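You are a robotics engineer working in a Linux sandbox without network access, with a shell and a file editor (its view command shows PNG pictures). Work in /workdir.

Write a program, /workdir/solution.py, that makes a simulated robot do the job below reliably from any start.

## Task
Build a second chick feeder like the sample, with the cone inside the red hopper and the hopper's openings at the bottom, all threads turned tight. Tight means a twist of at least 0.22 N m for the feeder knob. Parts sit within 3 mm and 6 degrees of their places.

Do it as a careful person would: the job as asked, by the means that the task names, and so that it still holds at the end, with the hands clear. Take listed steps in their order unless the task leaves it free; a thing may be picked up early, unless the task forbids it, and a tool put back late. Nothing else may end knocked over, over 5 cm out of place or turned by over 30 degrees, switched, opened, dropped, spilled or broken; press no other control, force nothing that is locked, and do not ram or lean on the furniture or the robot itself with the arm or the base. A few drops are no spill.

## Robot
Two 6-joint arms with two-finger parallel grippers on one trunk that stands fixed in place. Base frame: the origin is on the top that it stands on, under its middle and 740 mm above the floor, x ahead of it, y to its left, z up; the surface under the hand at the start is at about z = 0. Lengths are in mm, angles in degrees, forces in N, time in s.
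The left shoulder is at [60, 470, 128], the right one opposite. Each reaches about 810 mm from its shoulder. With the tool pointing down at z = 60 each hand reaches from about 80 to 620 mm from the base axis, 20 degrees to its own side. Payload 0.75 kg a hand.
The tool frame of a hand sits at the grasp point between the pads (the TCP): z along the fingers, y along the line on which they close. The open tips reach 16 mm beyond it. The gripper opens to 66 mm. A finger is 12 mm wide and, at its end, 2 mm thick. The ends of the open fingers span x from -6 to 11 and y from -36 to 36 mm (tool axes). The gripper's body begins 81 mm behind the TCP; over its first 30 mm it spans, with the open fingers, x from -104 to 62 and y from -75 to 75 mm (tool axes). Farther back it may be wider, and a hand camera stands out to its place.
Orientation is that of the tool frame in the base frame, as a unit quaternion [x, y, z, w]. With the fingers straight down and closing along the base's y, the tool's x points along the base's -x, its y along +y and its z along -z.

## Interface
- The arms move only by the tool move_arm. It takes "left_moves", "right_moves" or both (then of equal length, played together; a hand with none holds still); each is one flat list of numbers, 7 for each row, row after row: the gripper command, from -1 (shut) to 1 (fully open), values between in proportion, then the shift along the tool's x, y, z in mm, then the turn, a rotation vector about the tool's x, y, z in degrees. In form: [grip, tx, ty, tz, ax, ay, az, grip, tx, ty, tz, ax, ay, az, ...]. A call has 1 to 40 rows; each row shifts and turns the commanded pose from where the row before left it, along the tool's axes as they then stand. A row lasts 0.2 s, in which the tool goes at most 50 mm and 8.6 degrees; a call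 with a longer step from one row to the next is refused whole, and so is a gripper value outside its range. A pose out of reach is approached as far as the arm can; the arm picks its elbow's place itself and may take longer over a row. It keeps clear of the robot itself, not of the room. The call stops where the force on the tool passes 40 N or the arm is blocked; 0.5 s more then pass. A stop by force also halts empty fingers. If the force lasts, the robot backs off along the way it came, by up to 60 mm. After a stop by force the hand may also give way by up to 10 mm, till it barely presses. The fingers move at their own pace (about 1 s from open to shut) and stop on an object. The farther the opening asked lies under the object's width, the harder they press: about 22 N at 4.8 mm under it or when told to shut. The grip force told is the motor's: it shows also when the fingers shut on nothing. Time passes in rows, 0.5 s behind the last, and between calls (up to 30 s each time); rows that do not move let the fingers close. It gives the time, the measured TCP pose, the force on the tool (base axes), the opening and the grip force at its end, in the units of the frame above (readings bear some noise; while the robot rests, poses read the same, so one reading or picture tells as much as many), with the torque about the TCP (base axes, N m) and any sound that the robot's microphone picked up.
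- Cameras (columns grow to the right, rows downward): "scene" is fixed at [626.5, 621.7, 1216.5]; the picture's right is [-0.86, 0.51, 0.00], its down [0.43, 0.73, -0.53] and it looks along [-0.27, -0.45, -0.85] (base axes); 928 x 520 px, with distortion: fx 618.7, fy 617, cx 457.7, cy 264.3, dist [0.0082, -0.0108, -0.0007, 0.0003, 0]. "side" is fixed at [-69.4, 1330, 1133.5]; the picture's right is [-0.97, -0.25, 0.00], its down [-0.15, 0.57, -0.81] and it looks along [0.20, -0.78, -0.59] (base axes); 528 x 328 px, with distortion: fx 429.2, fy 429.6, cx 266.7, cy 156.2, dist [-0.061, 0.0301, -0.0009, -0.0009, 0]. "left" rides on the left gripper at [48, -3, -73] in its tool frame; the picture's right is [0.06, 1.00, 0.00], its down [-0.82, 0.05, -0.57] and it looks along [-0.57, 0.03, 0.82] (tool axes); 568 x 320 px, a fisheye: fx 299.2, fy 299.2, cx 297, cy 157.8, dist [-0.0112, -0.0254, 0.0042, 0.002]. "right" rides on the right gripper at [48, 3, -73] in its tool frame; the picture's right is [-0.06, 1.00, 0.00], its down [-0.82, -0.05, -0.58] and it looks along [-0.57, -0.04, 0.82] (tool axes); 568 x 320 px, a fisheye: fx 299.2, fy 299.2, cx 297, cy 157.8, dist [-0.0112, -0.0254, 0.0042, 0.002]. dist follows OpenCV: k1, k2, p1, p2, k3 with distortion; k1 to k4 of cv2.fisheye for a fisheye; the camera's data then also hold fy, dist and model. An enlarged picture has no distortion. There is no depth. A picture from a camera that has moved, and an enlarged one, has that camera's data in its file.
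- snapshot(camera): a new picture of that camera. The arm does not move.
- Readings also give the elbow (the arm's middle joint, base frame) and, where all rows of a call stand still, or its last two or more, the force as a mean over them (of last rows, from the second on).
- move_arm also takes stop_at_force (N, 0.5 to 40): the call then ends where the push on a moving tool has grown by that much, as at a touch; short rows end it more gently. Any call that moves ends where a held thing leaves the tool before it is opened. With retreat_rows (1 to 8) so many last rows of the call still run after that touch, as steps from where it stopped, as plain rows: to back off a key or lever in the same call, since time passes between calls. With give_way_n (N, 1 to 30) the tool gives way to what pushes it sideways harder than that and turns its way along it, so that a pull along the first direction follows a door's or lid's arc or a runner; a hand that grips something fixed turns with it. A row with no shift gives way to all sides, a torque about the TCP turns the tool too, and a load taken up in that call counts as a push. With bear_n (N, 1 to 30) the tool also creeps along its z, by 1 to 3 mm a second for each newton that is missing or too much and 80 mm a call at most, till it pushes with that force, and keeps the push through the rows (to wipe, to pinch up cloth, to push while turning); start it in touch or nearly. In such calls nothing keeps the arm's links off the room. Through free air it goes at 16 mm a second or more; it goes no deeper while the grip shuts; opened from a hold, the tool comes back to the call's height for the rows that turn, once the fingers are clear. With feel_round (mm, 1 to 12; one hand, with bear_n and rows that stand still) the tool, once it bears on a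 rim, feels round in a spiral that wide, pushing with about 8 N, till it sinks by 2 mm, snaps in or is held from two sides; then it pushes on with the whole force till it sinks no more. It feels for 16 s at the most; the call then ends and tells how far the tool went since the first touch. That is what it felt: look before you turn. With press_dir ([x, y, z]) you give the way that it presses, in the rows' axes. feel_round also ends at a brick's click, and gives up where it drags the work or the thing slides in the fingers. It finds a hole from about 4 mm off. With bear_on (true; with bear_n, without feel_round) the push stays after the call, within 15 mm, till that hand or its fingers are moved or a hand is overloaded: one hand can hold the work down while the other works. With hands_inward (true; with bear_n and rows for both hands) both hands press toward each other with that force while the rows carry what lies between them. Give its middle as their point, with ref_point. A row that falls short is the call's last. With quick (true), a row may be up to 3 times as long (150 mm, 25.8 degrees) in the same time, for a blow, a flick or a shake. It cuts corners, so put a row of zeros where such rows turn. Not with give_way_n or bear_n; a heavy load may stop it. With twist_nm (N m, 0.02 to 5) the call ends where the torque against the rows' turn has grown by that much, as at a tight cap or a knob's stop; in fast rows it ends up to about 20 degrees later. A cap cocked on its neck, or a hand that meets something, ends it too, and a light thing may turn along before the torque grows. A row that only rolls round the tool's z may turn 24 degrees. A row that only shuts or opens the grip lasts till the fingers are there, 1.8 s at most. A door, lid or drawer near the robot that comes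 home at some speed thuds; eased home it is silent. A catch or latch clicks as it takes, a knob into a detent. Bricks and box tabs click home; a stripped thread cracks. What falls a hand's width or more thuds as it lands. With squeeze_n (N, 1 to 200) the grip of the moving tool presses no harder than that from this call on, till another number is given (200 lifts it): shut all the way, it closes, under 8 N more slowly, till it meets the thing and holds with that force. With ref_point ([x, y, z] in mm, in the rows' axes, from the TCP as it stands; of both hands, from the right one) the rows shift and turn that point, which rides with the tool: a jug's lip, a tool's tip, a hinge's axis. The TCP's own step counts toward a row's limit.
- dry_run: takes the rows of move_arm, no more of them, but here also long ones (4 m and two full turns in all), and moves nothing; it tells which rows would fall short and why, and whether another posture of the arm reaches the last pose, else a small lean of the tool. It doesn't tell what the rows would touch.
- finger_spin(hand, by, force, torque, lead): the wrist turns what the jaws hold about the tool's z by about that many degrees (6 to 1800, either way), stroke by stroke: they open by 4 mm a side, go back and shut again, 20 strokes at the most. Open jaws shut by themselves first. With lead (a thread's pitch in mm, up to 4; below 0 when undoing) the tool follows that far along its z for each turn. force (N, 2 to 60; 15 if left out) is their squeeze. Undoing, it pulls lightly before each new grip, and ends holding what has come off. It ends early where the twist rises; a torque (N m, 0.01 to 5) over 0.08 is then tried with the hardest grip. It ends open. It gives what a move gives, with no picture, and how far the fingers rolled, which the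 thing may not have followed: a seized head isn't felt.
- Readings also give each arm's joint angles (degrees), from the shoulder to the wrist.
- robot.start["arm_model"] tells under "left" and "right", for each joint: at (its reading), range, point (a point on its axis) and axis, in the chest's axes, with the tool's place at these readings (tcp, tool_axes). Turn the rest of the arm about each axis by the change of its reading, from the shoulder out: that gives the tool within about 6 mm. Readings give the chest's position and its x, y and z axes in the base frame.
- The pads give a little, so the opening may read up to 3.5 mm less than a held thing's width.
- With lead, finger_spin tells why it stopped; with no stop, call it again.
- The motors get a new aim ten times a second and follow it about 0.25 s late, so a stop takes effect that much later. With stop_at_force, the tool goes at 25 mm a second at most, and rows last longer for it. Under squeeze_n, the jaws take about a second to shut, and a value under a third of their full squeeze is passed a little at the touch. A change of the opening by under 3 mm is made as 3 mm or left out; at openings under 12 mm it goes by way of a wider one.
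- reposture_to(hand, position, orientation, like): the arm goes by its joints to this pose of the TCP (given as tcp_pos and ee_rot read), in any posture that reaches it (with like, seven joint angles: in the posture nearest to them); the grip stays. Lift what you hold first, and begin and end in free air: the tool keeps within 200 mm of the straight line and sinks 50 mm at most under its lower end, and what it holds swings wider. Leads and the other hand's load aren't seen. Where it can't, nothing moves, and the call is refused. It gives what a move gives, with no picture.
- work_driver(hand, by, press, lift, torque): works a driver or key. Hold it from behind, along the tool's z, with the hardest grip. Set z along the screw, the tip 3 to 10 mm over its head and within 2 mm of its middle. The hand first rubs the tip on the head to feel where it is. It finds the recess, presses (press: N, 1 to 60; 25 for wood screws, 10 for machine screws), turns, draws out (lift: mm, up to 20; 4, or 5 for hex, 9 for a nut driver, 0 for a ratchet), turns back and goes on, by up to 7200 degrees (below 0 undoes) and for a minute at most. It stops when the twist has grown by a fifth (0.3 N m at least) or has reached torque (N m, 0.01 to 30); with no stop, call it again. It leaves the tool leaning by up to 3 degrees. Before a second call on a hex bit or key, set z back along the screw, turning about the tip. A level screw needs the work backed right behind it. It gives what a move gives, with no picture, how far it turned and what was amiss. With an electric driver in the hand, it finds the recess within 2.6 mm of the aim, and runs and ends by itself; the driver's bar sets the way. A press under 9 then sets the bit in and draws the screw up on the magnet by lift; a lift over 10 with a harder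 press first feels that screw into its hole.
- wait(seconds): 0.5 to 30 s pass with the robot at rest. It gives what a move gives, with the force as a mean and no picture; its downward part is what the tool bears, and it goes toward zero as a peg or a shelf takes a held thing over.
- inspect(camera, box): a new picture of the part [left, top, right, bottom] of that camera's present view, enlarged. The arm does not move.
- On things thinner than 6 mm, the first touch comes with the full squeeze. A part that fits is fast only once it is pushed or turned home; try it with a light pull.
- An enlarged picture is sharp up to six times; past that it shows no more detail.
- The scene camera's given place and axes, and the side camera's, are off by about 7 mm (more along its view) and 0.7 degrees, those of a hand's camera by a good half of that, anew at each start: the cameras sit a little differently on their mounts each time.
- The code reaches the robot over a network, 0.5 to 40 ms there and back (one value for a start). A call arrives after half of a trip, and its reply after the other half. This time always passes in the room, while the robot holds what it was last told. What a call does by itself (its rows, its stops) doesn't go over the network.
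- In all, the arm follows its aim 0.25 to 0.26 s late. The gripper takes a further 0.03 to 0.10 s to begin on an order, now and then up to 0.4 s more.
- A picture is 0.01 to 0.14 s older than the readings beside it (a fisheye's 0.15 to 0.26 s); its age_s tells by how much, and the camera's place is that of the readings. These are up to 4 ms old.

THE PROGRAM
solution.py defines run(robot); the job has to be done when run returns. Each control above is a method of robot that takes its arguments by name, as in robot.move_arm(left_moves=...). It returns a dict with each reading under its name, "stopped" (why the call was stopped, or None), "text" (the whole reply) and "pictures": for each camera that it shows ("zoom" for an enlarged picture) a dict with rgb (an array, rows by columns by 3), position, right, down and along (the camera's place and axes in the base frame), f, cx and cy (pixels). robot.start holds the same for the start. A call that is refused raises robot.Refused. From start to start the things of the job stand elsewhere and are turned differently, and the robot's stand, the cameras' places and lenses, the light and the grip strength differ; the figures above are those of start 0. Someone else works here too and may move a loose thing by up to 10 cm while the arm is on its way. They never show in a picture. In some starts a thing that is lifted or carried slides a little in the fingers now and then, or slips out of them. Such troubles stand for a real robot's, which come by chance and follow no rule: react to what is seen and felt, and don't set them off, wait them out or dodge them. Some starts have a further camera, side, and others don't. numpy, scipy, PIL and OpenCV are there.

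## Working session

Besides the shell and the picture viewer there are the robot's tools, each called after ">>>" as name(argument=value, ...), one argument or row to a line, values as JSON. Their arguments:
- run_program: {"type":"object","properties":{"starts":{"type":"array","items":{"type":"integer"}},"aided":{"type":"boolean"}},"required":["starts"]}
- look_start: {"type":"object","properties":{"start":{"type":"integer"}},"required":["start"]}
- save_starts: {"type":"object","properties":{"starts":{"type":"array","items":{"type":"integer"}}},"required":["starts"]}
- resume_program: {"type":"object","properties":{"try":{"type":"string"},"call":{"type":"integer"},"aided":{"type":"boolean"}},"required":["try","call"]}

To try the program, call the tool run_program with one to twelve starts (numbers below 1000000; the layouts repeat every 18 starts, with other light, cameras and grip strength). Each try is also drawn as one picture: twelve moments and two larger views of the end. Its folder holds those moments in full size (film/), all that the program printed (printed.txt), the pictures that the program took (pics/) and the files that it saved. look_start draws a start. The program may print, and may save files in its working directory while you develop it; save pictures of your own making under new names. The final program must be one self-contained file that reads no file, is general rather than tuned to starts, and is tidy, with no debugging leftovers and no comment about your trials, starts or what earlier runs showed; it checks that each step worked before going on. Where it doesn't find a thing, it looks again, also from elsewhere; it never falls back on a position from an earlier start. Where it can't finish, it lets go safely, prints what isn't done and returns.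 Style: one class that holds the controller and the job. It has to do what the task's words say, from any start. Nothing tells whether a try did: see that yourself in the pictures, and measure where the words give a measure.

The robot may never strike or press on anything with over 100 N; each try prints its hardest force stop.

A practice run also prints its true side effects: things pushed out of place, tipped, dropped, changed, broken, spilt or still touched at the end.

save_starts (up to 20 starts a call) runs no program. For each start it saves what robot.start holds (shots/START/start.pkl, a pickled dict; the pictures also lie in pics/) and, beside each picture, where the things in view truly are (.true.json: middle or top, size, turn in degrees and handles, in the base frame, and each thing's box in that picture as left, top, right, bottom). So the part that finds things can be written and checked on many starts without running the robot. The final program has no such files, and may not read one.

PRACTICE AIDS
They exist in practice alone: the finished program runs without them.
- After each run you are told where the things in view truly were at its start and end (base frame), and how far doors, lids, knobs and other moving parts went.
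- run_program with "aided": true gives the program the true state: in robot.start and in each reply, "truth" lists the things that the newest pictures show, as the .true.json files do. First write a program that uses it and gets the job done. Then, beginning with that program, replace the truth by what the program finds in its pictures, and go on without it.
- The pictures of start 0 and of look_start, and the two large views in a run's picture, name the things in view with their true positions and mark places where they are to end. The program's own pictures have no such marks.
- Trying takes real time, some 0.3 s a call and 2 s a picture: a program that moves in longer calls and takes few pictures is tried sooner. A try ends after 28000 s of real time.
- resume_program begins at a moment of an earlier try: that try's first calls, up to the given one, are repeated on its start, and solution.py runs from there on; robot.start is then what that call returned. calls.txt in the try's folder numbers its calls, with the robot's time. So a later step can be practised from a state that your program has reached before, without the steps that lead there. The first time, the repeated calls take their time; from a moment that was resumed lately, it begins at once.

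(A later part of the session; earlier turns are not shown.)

```bash
cd /workdir && cat src/d_look.py
```

```text
    # ---- looking

    def take_view(self, camera, target=None, radius=0.0):
        """A new picture; with a target, enlarged round a ball there. None if that is out of sight."""
        if target is None:
            picture = self.robot.snapshot(camera=camera)["pictures"][camera]
        else:
            lens = self.lenses[camera]
            eye = self.tool(camera) @ self.arms[camera].mount if camera in HANDS else camera_of(lens)
            x, y, z = carry(invert(eye), target)
            if z < 20:
                return None
            half = max(radius * length((x, y, z)) / z**2, 0.1)
            corners = distort(lens, np.array([x, y]) / z + half * np.array([(-1, -1), (1, -1), (1, 1), (-1, 1)]))
            low = np.maximum(corners.min(0), 0).astype(int)
            high = np.minimum(corners.max(0), lens["rgb"].shape[1::-1]).astype(int)
            if (high - low).min() < 16:
                return None
            picture = self.robot.inspect(camera=camera, box=[*low.tolist(), *high.tolist()])["pictures"]["zoom"]
        eye, joints = camera_of(picture), None
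        if camera in HANDS:
            arm = self.arms[camera]
            joints = backward(arm.shoulder, eye @ invert(arm.given_mount))
            eye = self.tool_at(camera, joints) @ arm.mount
        view = view_of(picture, eye)
        view.joints = joints
        return view

    def look(self, camera, target=None, radius=0.0):
        """A new view in which the robot's own hands are masked."""
        view = self.take_view(camera, target, radius)
        for hand in HANDS if view else ():
            tool, fingers = self.tool(hand), finger_points(self.width(hand))
            if hand == camera:
                tool = view.camera @ invert(self.arms[hand].mount)
            for side in (fingers[fingers[:, 1] > 0], fingers[fingers[:, 1] < 0]):
                blot_out(view, carry(tool, side[side[:, 2] > -30]))
                blot_out(view, carry(tool, side[side[:, 2] < -25]))
            if hand != camera:
                for middle, size in self.limbs(hand)[1:]:
                    blot_out(view, middle + box_points((-0.75 * size,) * 3, (0.75 * size,) * 3, 99))
        return view

    def screens(self, without=()):
        """What may hide things: all parts on the table and in the hands, but those at the given poses."""
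        pieces = self.pieces() + [(arm.held.name, self.tool(hand) @ arm.held.pose)
                                  for hand, arm in self.arms.items() if arm.held]
        return [(name, pose) for name, pose in pieces
                if not any(name == other and np.allclose(pose, place, atol=0.01) for other, place in without)]

    def measure(self, camera, name, guess, span=12.0, doubt=ON_TABLE, turns=(0,), own=None, others=()):
        """Fits a thing near the guess, or the other guesses, in an enlarged view; None if it isn't borne out."""
        model = self.model(name)
        size = max(length(carry(place, solid_points(part)) - model.middle).max() for part, place in model.pieces)
        size += 25 * bool(model.lines)
        view = self.look(camera, carry(guess, model.middle), min(size, 125) + span + 4)
        if view is None:
            return None
        own = self.things.get(name, guess) if own is None else own
        view.screens = self.screens([(part, own @ place) for part, place in model.pieces])
        found = best_fit(view, model, [guess, *others], doubt, span, turns)
        found.view = view
        return found if found.score > 0.55 else None

    def viewpoints(self, hand, target, distances, tilts=(0, 20, 40, -15), turns=(0, 30, -30, 60, -60, 95, -95)):
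        """Free poses from which the hand's camera has the target in the clear part of its picture."""
        hull, columns, screens = self.hull(hand), self.obstacles(hand, both_arms=True), self.screens()
        eye, sight = self.arms[hand].mount[:3, 3], euler("y", -21)[:, 2]
        for distance in distances:
            for tilt in tilts:
                for turn in turns:
                    axes = pointing(self.bearing(hand, target) + turn, tilt)
                    pose = frame(axes, target - axes @ (eye + distance * sight))
                    if not self.reaches(hand, pose, 4) or clearance(carry(pose, hull), columns) < 30:
                        continue
                    if not any(screened(SOLIDS[name].profile, carry(invert(place), [target]),
                                        carry(invert(place), carry(pose, eye)), 60)[0]
                               for name, place in screens if name != "dish"):
                        yield pose

    def peer(self, hand, pose):
        """Takes the hand to a pose to look from, and its fingers out of the camera's way."""
        self.travel(hand, pose)
        if not self.arms[hand].held and self.arms[hand].opening < OPEN:
            self.set_opening(hand, OPEN)

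    def face(self, hand, target, distance, alone=True, **options):
        """Takes the hand's camera to where it sees the target well; False if there is no such place."""
        if alone:
            self.make_way(hand, target)
        for pose in self.viewpoints(hand, target, distance * np.array([1, 1.25, 1.55, 1.9]), **options):
            if self.free_route(hand, pose):
                self.peer(hand, pose)
                return True
        return False

    def make_way(self, hand, place):
        """Parks the other hand if it stands anywhere near the place."""
        if min(length(middle[:2] - place[:2]) for middle, _ in self.limbs(OTHER[hand])) < 330:
            self.park(OTHER[hand])

    # ---- finding the parts

    def tour(self, near=None):
        """Takes the hands to one outlook after another, first over a given place, and names each hand there."""
        for hand in self.nearest_first(near) if near is not None else ():
            if self.face(hand, near * (1, 1, 0), 330):
                yield hand
        for radius, tilt, bearings in ((230, -8, (55, 25, 80, -5)), (380, -5, (40, 65, 15, -15)), (200, 12, (70, 40, 10))):
            for hand in HANDS:
                self.park(OTHER[hand])
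                for bearing in bearings:
                    self.peer(hand, self.outlook(hand, bearing, radius, tilt))
                    yield hand

    def bare(self, view):
        """The view with all known things masked."""
        view = altered(view, blind=view.blind.copy(), slopes={})
        for part, pose in self.screens():
            blot_out(view, carry(pose, solid_points(part)))
        if "rack" in self.things:
            blot_out(view, carry(self.things["rack"], box_points((*-RACK_HALF, 0), (*RACK_HALF, RACK_TOP), 300)))
        return view

    def find_standing(self, hand, view, name, rough=False):
        """Spots a thing on the bare table in the view and confirms it in an enlarged one; or None."""
        model, colour = self.model(name), SOLIDS[name].colour if name in SOLIDS else "wood"
        small = name in ("bar", "cone", "tube", "lid", "knob")
        turns = TURNS.get(name, (0,))
        if name == "dish" and self.fitted:
            model = model_of([piece for piece in model.pieces if piece[0] != "bar"])
            turns = np.arange(21) * SOCKET_STEP / 3
        places = box_points((-60, -720, 0), (700, 720, 0), 3 if small else 6)[::2]
        for score, guess in spot(self.bare(view), model, colour, places):
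            if score > (0.5 if name == "sample" else 0.62):
                doubt = (30, 30, 20, 4, 4, 8) if rough else (25, 25, 2, 0.6, 0.6, 8)
                found = self.measure(hand, name, guess, 10 if small else 25, doubt, turns)
                if found and self.is_credible(name, found):
                    return found
        return None

    def is_credible(self, name, found, least_seen=0.8):
        if name == "sample":
            return True
        colour = SOLIDS[name].colour if name in SOLIDS else "wood"
        least = {"rack": 0.76, "dish": 0.62 if self.fitted else 0.68}.get(name, 0.68)
        return found.score > least and stands_out(found.view, self.model(name), found.pose, colour, least_seen) > 0.5

    def is_possible(self, view, name, pose):
        """Whether the part could rest so, on the table or on something but in nothing, and be seen there."""
        points, columns = carry(pose, solid_points(name)), self.obstacles(HANDS[0])
        core = carry(pose, np.linspace((0, 0, 0), (0, 0, SOLIDS[name].height), 12))
        lowest, middle = points[:, 2].min(), part_model(name).middle
        twins = [place for part, place in self.pieces() if part == name]
        return (lowest > -9 and (lowest < 9 or clearance(points, columns) < 4)
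                and all(length(carry(twin, middle) - carry(pose, middle)) > 22 for twin in twins)
                and clearance(core, [column for column in columns if column[4] > 30]) > 0
                and share_in_sight(view, part_model(name), pose) > 0.5)

    def ledges(self, name):
        """Places on and beside the things against which the part doesn't stand out, and where it was last."""
        places = [carry(self.things["rack"], (x, y, 0 if x else RACK_TOP)) for x in (-50, 0, 50) for y in (-75, 0, 75)]
        on_top = len(self.fitted) >= ORDER.index("ring")
        for thing, heights in (("dish", [14] + [ENTRY["tube"]] * on_top), ("ring", [6])):
            if thing in self.things:
                places += [carry(self.things[thing], (*socket, z)) for socket in SOCKETS for z in heights]
        if name in self.last_places:
            places += [self.last_places[name] * (1, 1, 0) + (x, y, 0) for x in (-45, 45) for y in (-45, 45)]
        return np.array(places)

    def examine(self, hand, name, guess):
        """Fits a fallen part in an enlarged view; None if it isn't there."""
        middle = part_model(name).middle
        others = [guess @ end_over_end(name)] * (name == "cone")
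        if name in ("lid", "knob"):
            others = [moved(rest, carry(guess, middle) - carry(rest, middle)) for rest in resting_poses(name)]
        found = self.measure(hand, name, guess, 6, ANYHOW, TURNS.get(name, (0,)), others=others)
        if found is None or not self.is_possible(found.view, name, found.pose):
            return None
        return found if found.score > 0.9 - 0.2 * share_in_sight(found.view, part_model(name), found.pose) else None

    def find_fallen(self, hand, view, name):
        """Spots a part that stands or lies on the table or on other things, and confirms it; or None."""
        view.screens = self.screens()
        for places in (patches(self.bare(view), name), self.ledges(name)):
            places = places[in_sight(view, project(view, places)) & (np.abs(places[:, :2] - (320, 0)) < (380, 700)).all(1)]
            results = [self.examine(hand, name, guess) for guess in spot_anyhow(view, name, places, self.is_possible)]
            if any(results):
                return max(filter(None, results), key=lambda found: found.score)
        return None

    def search(self, names, rough=False):
        """Looks over the table till the named things are found. The sample only needs avoiding."""
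        for count, hand in enumerate(self.tour()):
            view = self.look(hand)
            for name in names:
                found = name not in self.things and self.find_standing(hand, view, name, rough)
                if found:
                    self.things[name] = found.pose
            if all(name in self.things or (name == "sample" and count > 6) for name in names):
                return

    def require(self, name):
        if name not in self.things:
            self.search([name], rough=not self.surveyed)
        if name not in self.things:
            raise Setback(f"the {name} can't be found")

    # ---- calibration

    def sight_fingers(self, hand):
        """Finds where the camera truly sits, from the outline of the fingers against the dish."""
        arm, results = self.arms[hand], []
        for opening in (40, 24):
            self.set_opening(hand, opening)
            view = self.take_view(hand, carry(self.tool(hand), (0, 0, 8)), 50)
            view.camera = arm.given_mount
            guesses = [frame(position=depth * arm.given_mount[:3, 2]) for depth in (-8, 0, 8)]
            results.append(best_fit(view, finger_model(self.width(hand)), guesses, (5, 5, 5, 0.4, 0.4, 0.4), 6))
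        self.set_opening(hand, OPEN)
        tips = [carry(result.pose, (0, 0, FINGERTIP)) for result in results]
        if min(result.score for result in results) < 0.6 or length(tips[0] - tips[1]) > 2:
            return False
        arm.mount = arm.seen_mount = moved(arm.given_mount, (0, 0, FINGERTIP) - np.mean(tips, axis=0))
        return True

    def sight_dish(self, hand, spot_number):
        """Records one view of the dish for the calibration."""
        known = sum(sighting.hand == hand for sighting in self.sightings) >= 3
        found = self.measure(hand, "dish", self.things["dish"], 20 if known else 70, (40, 40, 25, 5, 5, 8),
                             (0,) if known else (0, 17, -17))
        if found is None or found.score < 0.68:
            return False
        self.sightings.append(SimpleNamespace(hand=hand, joints=found.view.joints, spot=spot_number,
                                              seen=invert(found.view.camera) @ found.pose))
        return True

    def solve_arms(self):
        """Fits joint offsets and camera mounts such that all views show the dish flat at one spot."""
        middle, tip = (0, 0, 28), frame(position=(0, 0, FINGERTIP))
        spots = sorted({sighting.spot for sighting in self.sightings})

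        def adopt(values):
            for arm, own in zip(self.arms.values(), values[:24].reshape(2, 12)):
                arm.offsets = own[:6]
                arm.mount = tip @ frame(rotation_of(own[6:9]), own[9:]) @ invert(tip) @ arm.seen_mount

        def dish_in(sighting):
            return self.tool_at(sighting.hand, sighting.joints) @ self.arms[sighting.hand].mount @ sighting.seen

        def misses(values):
            adopt(values)
            rows = []
            for sighting in self.sightings:
                x, y, yaw = values[24:].reshape(-1, 3)[spots.index(sighting.spot)]
                dish = dish_in(sighting)
                turns = dish[0, 2] * 57.3, dish[1, 2] * 57.3, wrap(yaw_of(dish) - yaw, SOCKET_STEP)
                rows.append(np.r_[(carry(dish, middle) - (x, y, 28)) / 0.5, np.divide(turns, 0.15)]
                            * min(1, 300 / length(sighting.seen[:3, 3])))
            return np.r_[np.ravel(rows), values[:24] / np.tile([2] * 6 + [0.4] * 3 + [0.4] * 3, 2)]

        latest = [dish_in([s for s in self.sightings if s.spot == number][-1]) for number in spots]
        start = np.r_[np.ravel([np.r_[arm.offsets, np.zeros(6)] for arm in self.arms.values()]),
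                      np.ravel([(*dish[:2, 3], yaw_of(dish)) for dish in latest])]
        result = least_squares(misses, start, loss="soft_l1", f_scale=2, max_nfev=25)
        adopt(result.x)
        x, y, yaw = result.x[-3:]
        self.things["dish"] = upright(x, y, 0, yaw)
        return np.abs(result.fun[:-24]).reshape(-1, 6).max(1)

    def calibrate(self, hand, count, new_spot=False):
        """Views the dish from very different postures and refits the arms after each view."""
        self.park(OTHER[hand])
        number = max((sighting.spot for sighting in self.sightings), default=0) + new_spot
        fingers_seen = self.arms[hand].seen_mount is not self.arms[hand].given_mount
        visited = []
        for _ in range(2 * count):
            dish = self.things["dish"][:3, 3] + (0, 0, 40)
            poses = [pose for pose in self.viewpoints(hand, dish, (300, 380, 480), turns=(0, 40, -40, 80, -80, 125, -125))
                     if pose[2, 3] > SAFE_HEIGHT + 25]
            nearest = min((length(pose[:3, 3] - dish) for pose in poses), default=0)
            poses = [pose for pose in poses if length(pose[:3, 3] - dish) < nearest + 130]
            if not poses:
                break
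            postures = [self.joints_for(hand, pose) * (2, 1, 1, 1, 1, 0.5) for pose in poses]
            novelty = [min((length(posture - old) for old in visited), default=0) for posture in postures]
            visited.append(postures[np.argmax(novelty)])
            if not self.free_route(hand, poses[np.argmax(novelty)]):
                continue
            self.travel(hand, poses[np.argmax(novelty)])
            if not self.sight_dish(hand, number):
                number += 1
                del self.things["dish"]
                self.require("dish")
                self.park(OTHER[hand])
                continue
            if self.solve_arms()[-1] > 12:
                number = self.sightings[-1].spot = number + 1
                self.solve_arms()
            if not fingers_seen:
                fingers_seen = self.sight_fingers(hand)
                self.solve_arms()
            count -= 1
            if count <= 0 and fingers_seen:
                return
        raise Setback(f"the {hand} hand's camera can't be calibrated")
```

```bash
cd /workdir && cat src/e_handle.py
```

```text
    # ---- choosing how to take a part

    def best_heading(self, hand, pose, steps, headings, opening, columns):
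        """The heading to turn the pose to at which the tool, at all steps counted from it, has the most room."""
        hull = np.vstack([HAND_BODY, finger_points(opening)])
        best = SimpleNamespace(merit=-np.inf, room=-np.inf, heading=0.0)
        for heading in headings:
            tools = turned_to(pose, toward(heading)) @ np.array(steps)
            if not all(self.reaches(hand, tool, 2) and clears_table(tool, opening) for tool in tools):
                continue
            room = min(clearance(carry(tool, hull), columns) for tool in tools)
            strain = abs(wrap(heading - self.bearing(hand, pose[:3, 3]))) / 40 + self.random.uniform(0, self.unrest)
            strain += max(0, 50 - min(self.joints_for(hand, tool)[2] for tool in tools)) / 4
            if min(room, 14) - strain > best.merit:
                best = SimpleNamespace(merit=min(room, 14) - strain, room=room, heading=heading)
        return best

    def headings(self, hand, place):
        return self.bearing(hand, place) + np.arange(-165, 166, 15)

    def grips(self, name, tilts=None):
        """Poses of the tool in the frame of the part, which is counted as turned to the tool's heading."""
        grip = GRIPS[name]
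        return [frame(pointing(0, tilt), (0, aside, grip.height)) @ frame(position=(0, 0, -PINCH))
                for tilt in tilts or grip.tilts for aside in grip.asides]

    def way_in(self, name):
        """How far the tool stays back, along its fingers, for them to be over the part."""
        return min(SOLIDS[name].height - GRIPS[name].height, 60) + FINGERTIP - PINCH + 9

    def pick_heading(self, hand, name, pose, grip, without=None):
        steps = [grip @ frame(position=(0, 0, -back)) for back in (0, 20, self.way_in(name) + 35)]
        headings = self.headings(hand, pose[:3, 3])
        columns = self.obstacles(hand, pose if without is None else without)
        if name == "dish":
            columns += columns_of(name, pose)[:1]
            columns += [column for part, place in self.fitted for column in columns_of(part, moved(pose @ place, 6 * DOWN))]
        return self.best_heading(hand, pose, steps + [moved(grip, (0, 0, 35))], headings, GRIPS[name].opening, columns)

    def seat_heading(self, hand, name, seat, grip, headings=None, short=0.0):
        top = (ENTRY[name] if name == "bar" else ROD_TOP) + 14 - seat[2, 3]
        steps = [moved(grip, (0, 0, z)) for z in (short, (short + top) / 2, top)]
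        steps.append(steps[0] @ frame(position=(0, 0, -self.way_in(name))))
        headings = self.headings(hand, seat[:3, 3]) if headings is None else headings
        return self.best_heading(hand, seat, steps, headings, min(GRIPS[name].width + 6, OPEN),
                                 self.obstacles(hand, self.things.get(name)))

    # ---- taking and holding

    def pick(self, hand, name, pose, grip, way, lift=32.0, short=0.0):
        """Takes the part from about that pose, with the grip counted from its frame turned that way."""
        arm, back = self.arms[hand], self.way_in(name)

        def grasp(distance):
            return turned_to(pose, way) @ grip @ frame(position=(0, 0, -distance))

        self.set_opening(hand, opening_for(name, pose))
        self.make_way(hand, pose[:3, 3])
        self.travel(hand, grasp(back + 35))
        pose = self.locate(hand, name, pose)
        for distance in (back + 18, back + 6):
            self.glide(hand, grasp(distance), 6)
        pose = self.locate(hand, name, pose)
        if self.advance(hand, grasp(0), (0, 0, PINCH), 8, grasp(0)[:3, 2]) > 4:
            self.let_go(hand, name)
            raise Setback(f"the fingers didn't get round the {name}")
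        self.set_opening(hand, 0)
        part = pose if SOLIDS[name].sockets else turned_to(pose, way)
        arm.held = SimpleNamespace(name=name, pose=invert(self.tool(hand)) @ part, grip=grip, short=short,
                                   twist=twist_of(part, way), seated=not lift)
        if not self.is_holding(hand):
            self.let_go(hand, name)
            raise Setback(f"the fingers didn't close on the {name}")
        self.forget(name, pose)
        if lift:
            self.glide(hand, moved(self.tool(hand), (0, 0, lift)), 4)

    def forget(self, name, pose):
        """Notes that the part no longer stands at that pose."""
        self.last_places[name] = pose[:3, 3]
        if self.things.pop(name, None) is None:
            self.slots.remove(min(self.slots, key=lambda slot: length(self.slot_pose(slot)[:3, 3] - pose[:3, 3])))

    def slot_pose(self, slot):
        return self.things["rack"] @ upright(*slot, RACK_FOOT)

    def locate(self, hand, name, pose):
        """The pose of a part that should be near this one, from a new picture."""
        racked = name not in self.things
        if racked:
            found = self.measure(hand, name, pose, 5, (6, 6, 1.2, 1, 1, 1), own=pose)
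        elif name == "dish":
            found = self.measure(hand, name, pose)
            found = found if found and found.score > 0.58 else None
        elif lean_of(pose) > 4 or pose[2, 3] > 5:
            found = self.measure(hand, name, pose, 8, np.divide(ANYHOW, 2))
        else:
            found = self.measure(hand, name, pose)
            found = found if found and (found.score > 0.85 or self.is_credible(name, found, 0.25)) else None
        if found is None:
            self.forget(name, pose)
            raise Setback(f"the {name} isn't where it was")
        if racked:
            shift = found.pose[:3, 3] - pose[:3, 3]
            self.things["rack"] = moved(self.things["rack"], shift)
            return moved(pose, shift)
        if name in self.last_places and lean_of(found.pose) < 20 and is_reversed(found.view, name, found.pose):
            self.things[name] = found.pose @ end_over_end(name)
            raise Setback(f"the {name} stands upside down")
        self.things[name] = found.pose
        return found.pose

    def check_hold(self, hand):
        """Measures how the part sits between the fingers."""
        arm = self.arms[hand]
        model, part = part_model(arm.held.name), SOLIDS[arm.held.name]
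        middle = carry(arm.held.pose, model.middle)
        view = self.look(hand, carry(self.tool(hand), middle), max(part.radius, part.height / 3) + 12)
        view.camera = arm.mount
        guesses = [turned_about(arm.held.pose, (0, 0, PINCH), (0, swing, 0)) for swing in (0, 2.5, -2.5, 5, -5, 9, -9)]
        found = best_fit(view, model, guesses, (4, 1.5, 4, 2, 6, 2), 6)
        if found.score > 0.5:
            arm.held.pose = found.pose

    def let_go(self, hand, name):
        """Takes the push off, opens the fingers and draws them off the part."""
        held, self.arms[hand].held = self.arms[hand].held, None
        self.last_places[name] = carry(self.tool(hand), held.pose[:3, 3] if held else (0, 0, 0))
        self.follow(hand, [self.joints(hand)], touching=True)
        self.set_opening(hand, min(GRIPS[name].width + 8, OPEN))
        self.glide(hand, self.tool(hand) @ frame(position=(0, 0, -self.way_in(name))), 6)

    def ways_to_take(self, name, lying, angles, hands=HANDS):
        """How the hands can take the part if it lies so, at one of the angles (tilt to its axis, lean aside)."""
        hull = np.vstack([HAND_BODY, finger_points(opening_for(name, lying))])
        rest = carry(lying, solid_points(name))[:, 2].min()
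        columns = [column for column in self.obstacles(hands[0], self.things[name]) if rest < 6 or column[4] > rest + 19]
        for turn in [np.eye(4)] + [end_over_end(name)] * (name == "bar"):
            for rank, (tilt, lean) in enumerate(angles):
                grip = self.grips(name, (tilt,))[0] @ frame(position=(0, 0, -(2.5 + abs(lean) / 7) * (name == "bar")))
                way = (turned_to(lying, DOWN + (1e-3, 0, 0)) @ upright(yaw=lean))[:3, 0] * np.sign(tilt)
                steps = [turned_to(lying @ turn, way) @ grip @ frame(position=(0, 0, -back))
                         for back in (0, 20, self.way_in(name) + 35)]
                if lean_of(steps[0]) < 124 or not clears_table(steps[0], opening_for(name, lying)):
                    continue
                for hand in (hand for hand in hands if all(self.reaches(hand, step, 2) for step in steps)):
                    room = min(clearance(carry(step, hull), columns) for step in steps)
                    strain = max(0, 50 - self.joints_for(hand, steps[0])[2]) / 4 + 3 * rank / len(angles)
                    merit = min(room, 14) - strain + self.random.uniform(0, self.unrest)
                    if room > -4:
                        yield SimpleNamespace(merit=merit, room=room, hand=hand, turn=turn, tilt=tilt, grip=grip, way=way)

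    def slants(self, name, lying):
        """The ways to take a lying part such that the hand can also hold it upright on the table."""
        return [take for take in self.ways_to_take(name, lying, SLANTS)
                if take.room > 1 and carry(take.grip, HAND_BODY)[:, 2].min() > 5]

    def take_lying(self, name, take):
        self.things[name] = self.things[name] @ take.turn
        self.pick(take.hand, name, self.things[name], take.grip, take.way)

    def lay_handy(self, name):
        """Moves a fallen part to where, and lays it such that, a hand can take it at a slant."""
        lying = self.things[name]
        spots, room = self.free_spots(SOLIDS[name].height / 2 + 20, lying)
        takes = self.ways_to_take(name, lying, ACROSS + FROM_BENEATH * int(lean_of(lying) > 118))
        for take in sorted(takes, key=lambda take: -take.merit)[:5]:
            costs = [abs(self.distance(take.hand, spot) - 440) + 2 * max(0, 70 - gap) for spot, gap in zip(spots, room)]
            for index in np.argsort(costs)[:300:10]:
                for yaw in self.headings(take.hand, spots[index])[::2] if room[index] > 0 else ():
                    place = upright(*spots[index], 0, yaw) @ resting_poses(name)[1]
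                    leaves = self.ways_to_take(name, place, [(take.tilt, 0)], (take.hand,))
                    if (any(leave.merit > 8 and np.allclose(leave.turn, np.eye(4)) for leave in leaves)
                            and any(slant.merit > 8 for slant in self.slants(name, place))):
                        self.take_lying(name, take)
                        return self.put_down(take.hand, turned_to(place, DOWN * np.sign(take.tilt)))
        self.forget(name, lying)
        raise Setback(f"no hand can get at the fallen {name}")

    def pick_fallen(self, name, seat):
        """Takes a lying part at a slant, such that the hand can also hold it upright. Tells which hand."""
        if not self.slants(name, self.things[name]):
            self.lay_handy(name)
        takes = self.slants(name, self.things[name])
        for take in takes if name == "bar" else ():
            take.merit += max(self.seat_heading(take.hand, name, seat, take.grip).merit, -30)
        take = max(takes, key=lambda take: take.merit)
        self.take_lying(name, take)
        return take.hand

    # ---- setting down

    def put_down(self, hand, place):
        """Sets the held part down in that pose."""
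        held = self.arms[hand].held
        place = place @ upright(yaw=held.twist)
        if held.name == "dish":
            self.glide(hand, moved(place @ invert(held.pose), (0, 0, 7)), 6)
        else:
            over = 30 + RACK_TOP * (held.name == "bar")
            self.travel(hand, moved(place @ invert(held.pose), (0, 0, over)))
            self.check_hold(hand)
            self.glide(hand, moved(place @ invert(held.pose), (0, 0, over - 18)), 5)
        if self.advance(hand, place @ invert(held.pose), held.pose[:3, 3], slack=1, beyond=4, push=6) > 10:
            self.bad_spots.append((*place[:2, 3], 30, 0, 10))
            raise Setback(f"the {held.name} can't be set down there")
        self.let_go(hand, held.name)
        self.things[held.name] = place

    def put_aside(self, hand):
        """Stands the held part on a free spot of the table; a bar goes back into the rack."""
        held = self.arms[hand].held
        if held.name == "bar":
            places = [self.slot_pose(slot)[:3, 3] for slot in RACK_SLOTS.tolist() if slot not in self.slots]
        else:
            places = self.handy_places(hand, held.name)
        for place in places:
            leave = self.pick_heading(hand, held.name, upright(*place), held.grip)
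            if leave.room > 5:
                return self.put_down(hand, upright(*place, leave.heading))
        raise Setback(f"there is no place to put the {held.name}")
```

```bash
cd /workdir && cat src/z_job.py
```

```text
    # ---- making room and bringing things within reach

    def worker(self):
        return self.nearest_first(self.things["dish"][:3, 3])[0]

    def free_spots(self, radius, without):
        """Spots on the table where something that wide has room, with how much room it has."""
        spots = box_points((120, -480, 0), (440, 480, 0), 10)[::2, :2]
        x, y, size = np.array(self.obstacles(HANDS[0], without)).T[:3]
        return spots, (np.hypot(spots[:, :1] - x, spots[:, 1:] - y) - size).min(1) - radius

    def handy_places(self, hand, name):
        """Free places for a part, best first: roomy, and within reach of this hand and of the one at the dish."""
        origin = self.things.get(name, self.tool(hand))
        spots, room = self.free_spots(SOLIDS[name].radius, origin)
        costs = [max(0, self.distance(self.worker(), spot) - 470) + max(0, self.distance(hand, spot) - 560)
                 + 0.1 * length(spot - origin[:2, 3]) + 2 * max(0, 55 - gap) for spot, gap in zip(spots, room)]
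        return [np.r_[spots[index], 0] for index in np.argsort(costs)[:900:4] if room[index] > 12]

    def awkwardness(self, spot):
        """How far a dish at this spot lies beyond the arms' easy reach."""
        away = {hand: self.distance(hand, spot) for hand in HANDS}
        limits = [3 * (min(away.values()) - 495), 190 - length(spot)]
        for name, limit, needed in (("rack", 510, self.slots), ("ring", 600, True)):
            if needed and name in self.things:
                limits.append(away[self.nearest_first(self.things[name][:3, 3])[0]] - limit)
        return np.maximum(limits, 0).sum()

    def place_dish(self):
        """Carries the dish, just off the table, to where the arms can work on it, if it isn't there."""
        dish = self.things["dish"]
        here = dish[:2, 3]
        if self.awkwardness(here) < 45:
            return
        spots, room = self.free_spots(85, dish)
        columns = self.obstacles(HANDS[0], dish)
        costs = [self.awkwardness(spot) + 0.05 * length(spot - here) + max(0, 35 - gap) for spot, gap in zip(spots, room)]
        wanted = min(clearance(np.array([[*here, 10]]), columns) - 1, 85 + 10)
        over_tube = 33 * any(part == "tube" for part, _ in self.fitted)
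        takes = [(hand, grip, self.pick_heading(hand, "dish", dish, grip))
                 for grip in (moved(grip, (0, 0, over_tube)) for grip in self.grips("dish")) for hand in HANDS]
        for index in np.argsort(costs):
            spot = spots[index]
            if costs[index] > self.awkwardness(here) - 15:
                return
            if room[index] < 10 or clearance(np.linspace((*here, 10), (*spot, 10), 30), columns) < wanted:
                continue
            for hand, grip, take in takes:
                heading = take.heading + self.bearing(hand, spot) - self.bearing(hand, here)
                steps = [grip, grip @ frame(position=(0, 0, -self.way_in("dish")))]
                if take.room >= 6 and self.best_heading(hand, upright(*spot), steps, [heading], 40, columns).room >= 6:
                    self.pick(hand, "dish", dish, grip, toward(take.heading), lift=6)
                    self.put_down(hand, upright(*spot, 0, heading))
                    self.calibrate(hand, 4, new_spot=True)
                    return self.calibrate(OTHER[hand], 4)

    def restage(self, name):
        """Stands a part that no hand can both take and fit where the hand at the dish can."""
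        pose = self.things[name]
        grips = self.grips(name, None if name == "ring" else (0, 15, 30, 45))
        for hand in self.nearest_first(pose[:3, 3]):
            takes = [(grip, self.pick_heading(hand, name, pose, grip)) for grip in grips]
            for place in self.handy_places(hand, name):
                for grip, take in takes if length(place - pose[:3, 3]) > 30 else ():
                    leave = take.room > 3 and self.pick_heading(hand, name, upright(*place), grip, pose)
                    if leave and leave.room > 10 and any(
                            self.pick_heading(self.worker(), name, upright(*place), other, pose).room > 6
                            for other in self.grips(name)):
                        self.pick(hand, name, pose, grip, toward(take.heading))
                        return self.put_down(hand, upright(*place, leave.heading))
        raise Setback(f"the {name} is out of reach")

    # ---- fitting a part

    def seat_headings(self, hand, name, twist):
        """The ring only goes on where its holes meet the bars; other parts go on at any heading."""
        if name != "ring":
            return None
        dish = self.things["dish"]
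        bearing = self.bearing(hand, dish[:3, 3])
        return bearing + wrap(yaw_of(dish) - twist + SOCKET_STEP * np.arange(7) - bearing)

    def next_seat(self, name):
        """Where on the dish the part belongs; bars fill the holes from the far side on."""
        if name != "bar":
            return upright(z=SEAT[name])
        taken = [place[:2, 3] for part, place in self.fitted if part == "bar"]
        free = [socket for socket in SOCKETS if all(length(socket - other) > 1 for other in taken)]
        hand = self.nearest_first(self.things["rack"][:3, 3])[0]
        socket = max(free, key=lambda socket: self.distance(hand, carry(self.things["dish"], (*socket, 0))))
        return upright(*socket, SEAT[name])

    def plan(self, name, seat):
        """The best hand, grip and part to fit at the seat, or None."""
        poses = [self.things[name]] if name in self.things else [self.slot_pose(slot) for slot in self.slots]
        best = None
        for rank, grip in enumerate(self.grips(name)):
            for hand in HANDS:
                pose = min(poses, key=lambda pose: self.distance(hand, pose[:3, 3]))
                take = self.pick_heading(hand, name, pose, grip)
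                if take.room < (0 if self.is_over(name, pose, seat) else 3):
                    continue
                twist = twist_of(pose, toward(take.heading))
                for short in (0, 10, 20, 30, 40) if name == "cone" else (0,):
                    fit_in = self.seat_heading(hand, name, seat, grip, self.seat_headings(hand, name, twist), short)
                    merit = take.merit + fit_in.merit - rank / len(GRIPS[name].asides) * 2.5 - short / 5
                    if fit_in.room > LEAST_ROOM.get(name, 3) and (best is None or merit > best.merit):
                        best = SimpleNamespace(merit=merit, hand=hand, pose=pose, grip=grip, short=short,
                                               heading=take.heading)
        return best

    def is_over(self, name, pose, seat):
        """Whether the part has found its way in, to whatever depth."""
        return length(pose[:2, 3] - seat[:2, 3]) < max(8, SOLIDS[name].profile[0, 0]) and lean_of(pose) < 20

    def fetch(self, name, seat):
        """Gets the part into a hand that can fit it, and tells which hand that is."""
        if name in self.things and name != "ring" and lean_of(self.things[name]) > 20:
            hand = self.pick_fallen(name, seat)
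            if name == "bar":
                return hand
            self.put_aside(hand)
        plan = self.plan(name, seat)
        if plan is None and name != "bar" and not self.is_over(name, self.things[name], seat) and any(
                self.seat_heading(self.worker(), name, seat, grip).room > -np.inf for grip in self.grips(name)):
            self.restage(name)
            plan = self.plan(name, seat)
        if plan is None:
            self.things.pop(name, None)
            self.dish_is_placed = False
            raise Setback(f"no hand can fit the {name}")
        lift = 32
        if self.is_over(name, plan.pose, seat):
            lift = 0 if name == "knob" else max(ENTRY[name] + 24 - plan.pose[2, 3], 12)
        self.pick(plan.hand, name, plan.pose, plan.grip, toward(plan.heading), lift, plan.short)
        return plan.hand

    def watch(self, hand):
        """Has the other hand's camera measure the dish and the held part against each other."""
        held, observer = self.arms[hand].held, OTHER[hand]
        dish = self.measure(observer, "dish", self.things["dish"])
        guess = self.tool(hand) @ held.pose
        part = dish and self.measure(observer, held.name, guess, 8, (6, 6, 6, 4, 4, 4), own=guess)
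        if not part:
            return False
        self.things["dish"], held.pose = dish.pose, invert(self.tool(hand)) @ part.pose
        return True

    def mate(self, hand, local):
        """Sets the held part onto its seat."""
        held = self.arms[hand].held
        name, seat = held.name, self.things["dish"] @ local
        choice = self.seat_heading(hand, name, seat, held.grip, self.seat_headings(hand, name, held.twist), held.short)
        if choice.room < LEAST_ROOM.get(name, 3):
            self.put_aside(hand)
            raise Setback(f"the {hand} hand can't reach the seat of the {name}")
        turn = choice.heading + held.twist - yaw_of(seat)

        def over(height, aside=0):
            seat = self.things["dish"] @ local
            place = upright(*seat[:2, 3], seat[2, 3] + height - local[2, 3], yaw_of(seat) + turn)
            return place @ frame(position=(0, aside, 0)) @ invert(held.pose)

        self.make_way(hand, seat[:3, 3])
        if name == "bar":
            self.travel(hand, over(ENTRY[name] + 22))
        else:
            asides = [0] if name == "ring" else np.array([1, -1]) * (SOLIDS[name].radius + 28)
            self.travel(hand, max((over(ROD_TOP + 20, aside) for aside in asides),
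                                  key=lambda pose: self.joints_for(hand, pose)[2]))
        for attempt in range(5):
            self.check_hold(hand)
            if name == "ring" or attempt > (name != "bar") or (name == "bar" and lean_of(held.grip) < 142):
                if not (self.face(OTHER[hand], seat[:3, 3], 300, alone=False) and self.watch(hand)):
                    self.locate(hand, "dish", self.things["dish"])
            elif name == "bar" or not attempt:
                self.locate(hand, "dish", self.things["dish"])
            if name != "bar" and not attempt:
                self.glide(hand, over(ROD_TOP + 22), 8)
            if name in ("ring", "tube"):
                self.glide(hand, over(ENTRY[name] + 26), 6)
            self.glide(hand, over(ENTRY[name] + 13), 4)
            if name == "ring":
                self.watch(hand)
            self.advance(hand, over(ENTRY[name] + 1), held.pose[:3, 3])
            if self.advance(hand, over(ENTRY[name] - 6), held.pose[:3, 3], slack=0.5, push=7) < 2:
                gap = self.seat(hand, over(local[2, 3] + held.short))
                held.seated = name != "bar" or gap > -2.2 or attempt > 1  # a bar that goes too deep has swung aside
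                if held.seated:
                    return
            self.glide(hand, over(ENTRY[name] + 24), 4)
        raise Setback(f"the {name} doesn't find its way in")

    def seat(self, hand, goal):
        """Lowers a part that has found its way in, rocking it where it catches. Returns the gap that is left."""
        arm, held = self.arms[hand], self.arms[hand].held
        foot, held.seated = held.pose[:3, 3], True
        if held.name == "knob":
            return self.advance(hand, goal, foot, slack=1, push=5)
        for rocking in (0, 3, 4, 5):
            if rocking:
                for angle in np.array([1, -2, 2, -2, 1]) * rocking * (0.4 if held.name == "ring" else 1):
                    self.roll(hand, arm.aim[5] + angle)
            gap = (carry(self.tool(hand), foot) - carry(goal, foot))[2]
            if gap > 1.5 and self.push(hand) < 16:
                gap = self.advance(hand, goal, foot, 10, slack=1.2, beyond=0 if held.short else 1.5, push=6)
            if gap < 1.5:
                break
        return gap

    def is_seated(self, hand, name, local):
        """Whether the hand's camera shows the part on its seat."""
        seat = self.things["dish"] @ local
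        play = 6 if name == "knob" else 1.5  # the dish may shift while the knob is turned
        found = self.measure(hand, name, seat, 5 + play, (play, play, 8, 2, 2, 2), own=seat)
        return bool(found) and found.score > 0.62 and -5 < found.pose[2, 3] - seat[2, 3] < 3

    # ---- the knob

    def regrip(self, hand, angle, deepest=4.5):
        """Lets the knob go, rolls to the angle and takes it again where it now stands."""
        arm = self.arms[hand]
        knob = self.tool(hand) @ arm.held.pose
        self.follow(hand, [self.joints(hand)], touching=True)
        self.set_opening(hand, GRIPS["knob"].opening)
        self.roll(hand, angle)
        found = self.measure(hand, "knob", knob, 8, (6, 6, 6, 0.6, 0.6, 1), own=self.tool(hand) @ arm.held.pose)
        if found:
            knob = upright(*found.pose[:3, 3], yaw_of(self.tool(hand)) + 180)
            self.things["dish"][:2, 3] = knob[:2, 3]
            goal = knob @ arm.held.grip
            miss = goal[:3, 3] - self.tool(hand)[:3, 3]
            if length(miss[:2]) > 3 or miss[2] > deepest:
                for height in (20, 9):
                    self.glide(hand, moved(goal, (0, 0, height)), 4)
            self.advance(hand, goal, (0, 0, PINCH))
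        self.set_opening(hand, 0)
        arm.held.pose = invert(self.tool(hand)) @ knob

    def twist_home(self, hand):
        """Turns the seated knob in small steps, bearing on it to keep the dish still. Returns the twist."""
        arm, widths = self.arms[hand], {}
        self.regrip(hand, -60, deepest=2)
        lowest = (self.tool(hand) @ arm.held.pose @ arm.held.grip)[2, 3] - 7
        for angle in (-49, -38, -27, None):
            widths[arm.aim[5]] = self.width(hand)
            self.set_opening(hand, 42)
            self.roll(hand, min(widths, key=widths.get) - 6 if angle is None else angle)
            self.set_opening(hand, 0)
        twists = [0.0, 0.0]
        while len(twists) < 25 and min(twists[-2:]) < FULL_TWIST and self.tool(hand)[2, 3] > lowest:
            for _ in range(5):
                if self.push(hand) < 9 and self.tool(hand)[2, 3] > lowest:
                    self.shift_aim(hand, 1.3 * DOWN)
            self.roll(hand, arm.aim[5] + 3)
            twists.append(self.reading[hand + "_moment"][2])
            if self.width(hand) > min(widths.values()) + 1.3 and len(twists) > 6:
                break
        self.roll(hand, arm.aim[5] - 3)
        return np.sort(twists)[-2]

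    def tighten(self, hand):
        """Runs the knob down its thread, stroke by stroke, and turns it tight."""
        self.park(OTHER[hand])
        wanted = FULL_TWIST
        for _ in range(18):
            if not self.roll(hand, 150, twist_nm=SEATED_TWIST) or self.reading[hand + "_moment"][2] > 0.14:
                if self.twist_home(hand) >= wanted:
                    return
                wanted = max(wanted - 0.025, LEAST_TWIST)
            self.regrip(hand, -150)
        raise Setback("the knob doesn't come tight")

    # ---- finding a part again

    def is_missing(self, name):
        spare_bars = len(self.slots) >= ORDER[len(self.fitted):].count("bar")
        return name not in self.things and not (name == "bar" and spare_bars)

    def look_at_seat(self, name, local):
        """Whether the part is on its seat. If it is caught above it, notes where."""
        seat = self.things["dish"] @ local
        for hand in self.nearest_first(seat[:3, 3]):
            if not self.face(hand, carry(seat, (0, 0, SOLIDS[name].height / 2)), 240, tilts=(20, 40, 0)):
                continue
            dish = self.measure(hand, "dish", self.things["dish"])  # the part may hide too much of it
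            if dish:
                self.things["dish"], seat = dish.pose, dish.pose @ local
            if name != "knob" and self.is_seated(hand, name, local):
                return True
            turns = TURNS.get(name, (0,))
            found = self.measure(hand, name, moved(seat, (0, 0, 6)), 20, (5, 5, 15, 6, 6, 10), turns, own=seat)
            lowest = seat[2, 3] + (-5 if name == "knob" else 2)
            if found and found.score > 0.7 and self.is_over(name, found.pose, seat) and found.pose[2, 3] > lowest:
                self.things[name] = found.pose
                break
        return False

    def look_at_rack(self):
        """Notes the bars that stand in slots which were thought empty."""
        for hand in self.nearest_first(self.things["rack"][:3, 3])[:1]:
            if self.face(hand, carry(self.things["rack"], (0, 0, 50)), 300):
                for slot in RACK_SLOTS.tolist():
                    pose = self.slot_pose(slot)
                    found = slot not in self.slots and self.measure(hand, "bar", pose, 4, (3, 3, 1.2, 1, 1, 1), own=pose)
                    if found and found.score > 0.7:
                        self.slots.append(slot)

    def find(self, name, local):
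        """Looks for a part that is missing, nearest places first. True if it turns out to be on its seat."""
        last = self.last_places.get(name)
        if last is not None and length((last - self.things["dish"][:3, 3])[:2]) < 130 and self.look_at_seat(name, local):
            return True
        if name == "bar" and self.is_missing(name) and length((last - self.things["rack"][:3, 3])[:2]) < 140:
            self.look_at_rack()
        if not self.is_missing(name):
            return False
        for hand in self.tour(last):
            view = self.look(hand)
            fallen, standing = self.find_fallen(hand, view, name), self.find_standing(hand, view, name)
            if fallen or standing:
                better = standing if standing and (not fallen or standing.score > fallen.score - 0.08) else fallen
                reverse = is_reversed(better.view, name, better.pose)
                self.things[name] = better.pose @ end_over_end(name) if reverse else better.pose
                return False
        del self.things["dish"]
        raise Setback(f"the {name} can't be found")

    # ---- the whole job

    def survey(self):
        """Calibrates both arms on the dish and finds all the things on the table."""
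        for hand in HANDS:
            self.bend_elbow(hand)
        self.require("dish")
        for hand in self.nearest_first(self.things["dish"][:3, 3]):
            self.calibrate(hand, 8)
        self.search(["sample", "ring", "rack", "tube", "lid", "cone", "knob"])
        self.require("rack")
        self.surveyed = True

    def release(self):
        """Frees a hand whose part has left it or is on the dish already."""
        for hand, arm in self.arms.items():
            if arm.held and (arm.held.seated or arm.held.name == "dish" or not self.is_holding(hand)):
                self.let_go(hand, arm.held.name)

    def install(self, name, local):
        """One go at fitting a part, from wherever it is: on the table, in a hand or lost."""
        self.release()
        hand = next((hand for hand in HANDS if self.arms[hand].held), None)
        if "dish" not in self.things and name in ("cone", "bar", "ring"):
            self.dish_is_placed = False
        self.require("dish")
        if hand is None:
            if not self.dish_is_placed:
                self.place_dish()
                self.dish_is_placed = True
            if self.is_missing(name) and self.find(name, local):
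                return
            hand = self.fetch(name, self.things["dish"] @ local)
        if not self.arms[hand].held.seated:
            self.mate(hand, local)
        if name == "knob":
            self.tighten(hand)
        self.let_go(hand, name)
        if not self.is_seated(hand, name, local):
            raise Setback(f"the {name} isn't seen on its seat")

    def withdraw(self, hand):
        """Puts down what the hand still holds and draws it back."""
        self.release()
        if self.arms[hand].held:
            self.put_aside(hand)
        self.park(hand)

    def persist(self, step, *arguments):
        """Goes at a step till it works; False if it doesn't."""
        setbacks = []
        while len(setbacks) < PATIENCE and all(setbacks.count(kind) < 4 for kind in setbacks):
            self.unrest = 4 * (len(setbacks) - len(set(setbacks)))
            try:
                step(*arguments)
                return True
            except (Setback, self.robot.Refused) as setback:
                setbacks.append(str(setback))
                print(f"Setback: {setback}.")
        return False

    def build(self):
        going = self.surveyed or self.persist(self.survey)
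        while going and len(self.fitted) < len(ORDER):
            name = ORDER[len(self.fitted)]
            local = self.next_seat(name)
            going = self.persist(self.install, name, local)
            if going:
                self.fitted.append((name, local))
        for hand in HANDS:
            self.persist(self.withdraw, hand)
        left = ORDER[len(self.fitted):]
        print(f"Not done. Still to fit: {', '.join(left)}." if left else "The feeder is built and its knob is tight.")


def run(robot):
    FeederBuilder(robot).build()
```

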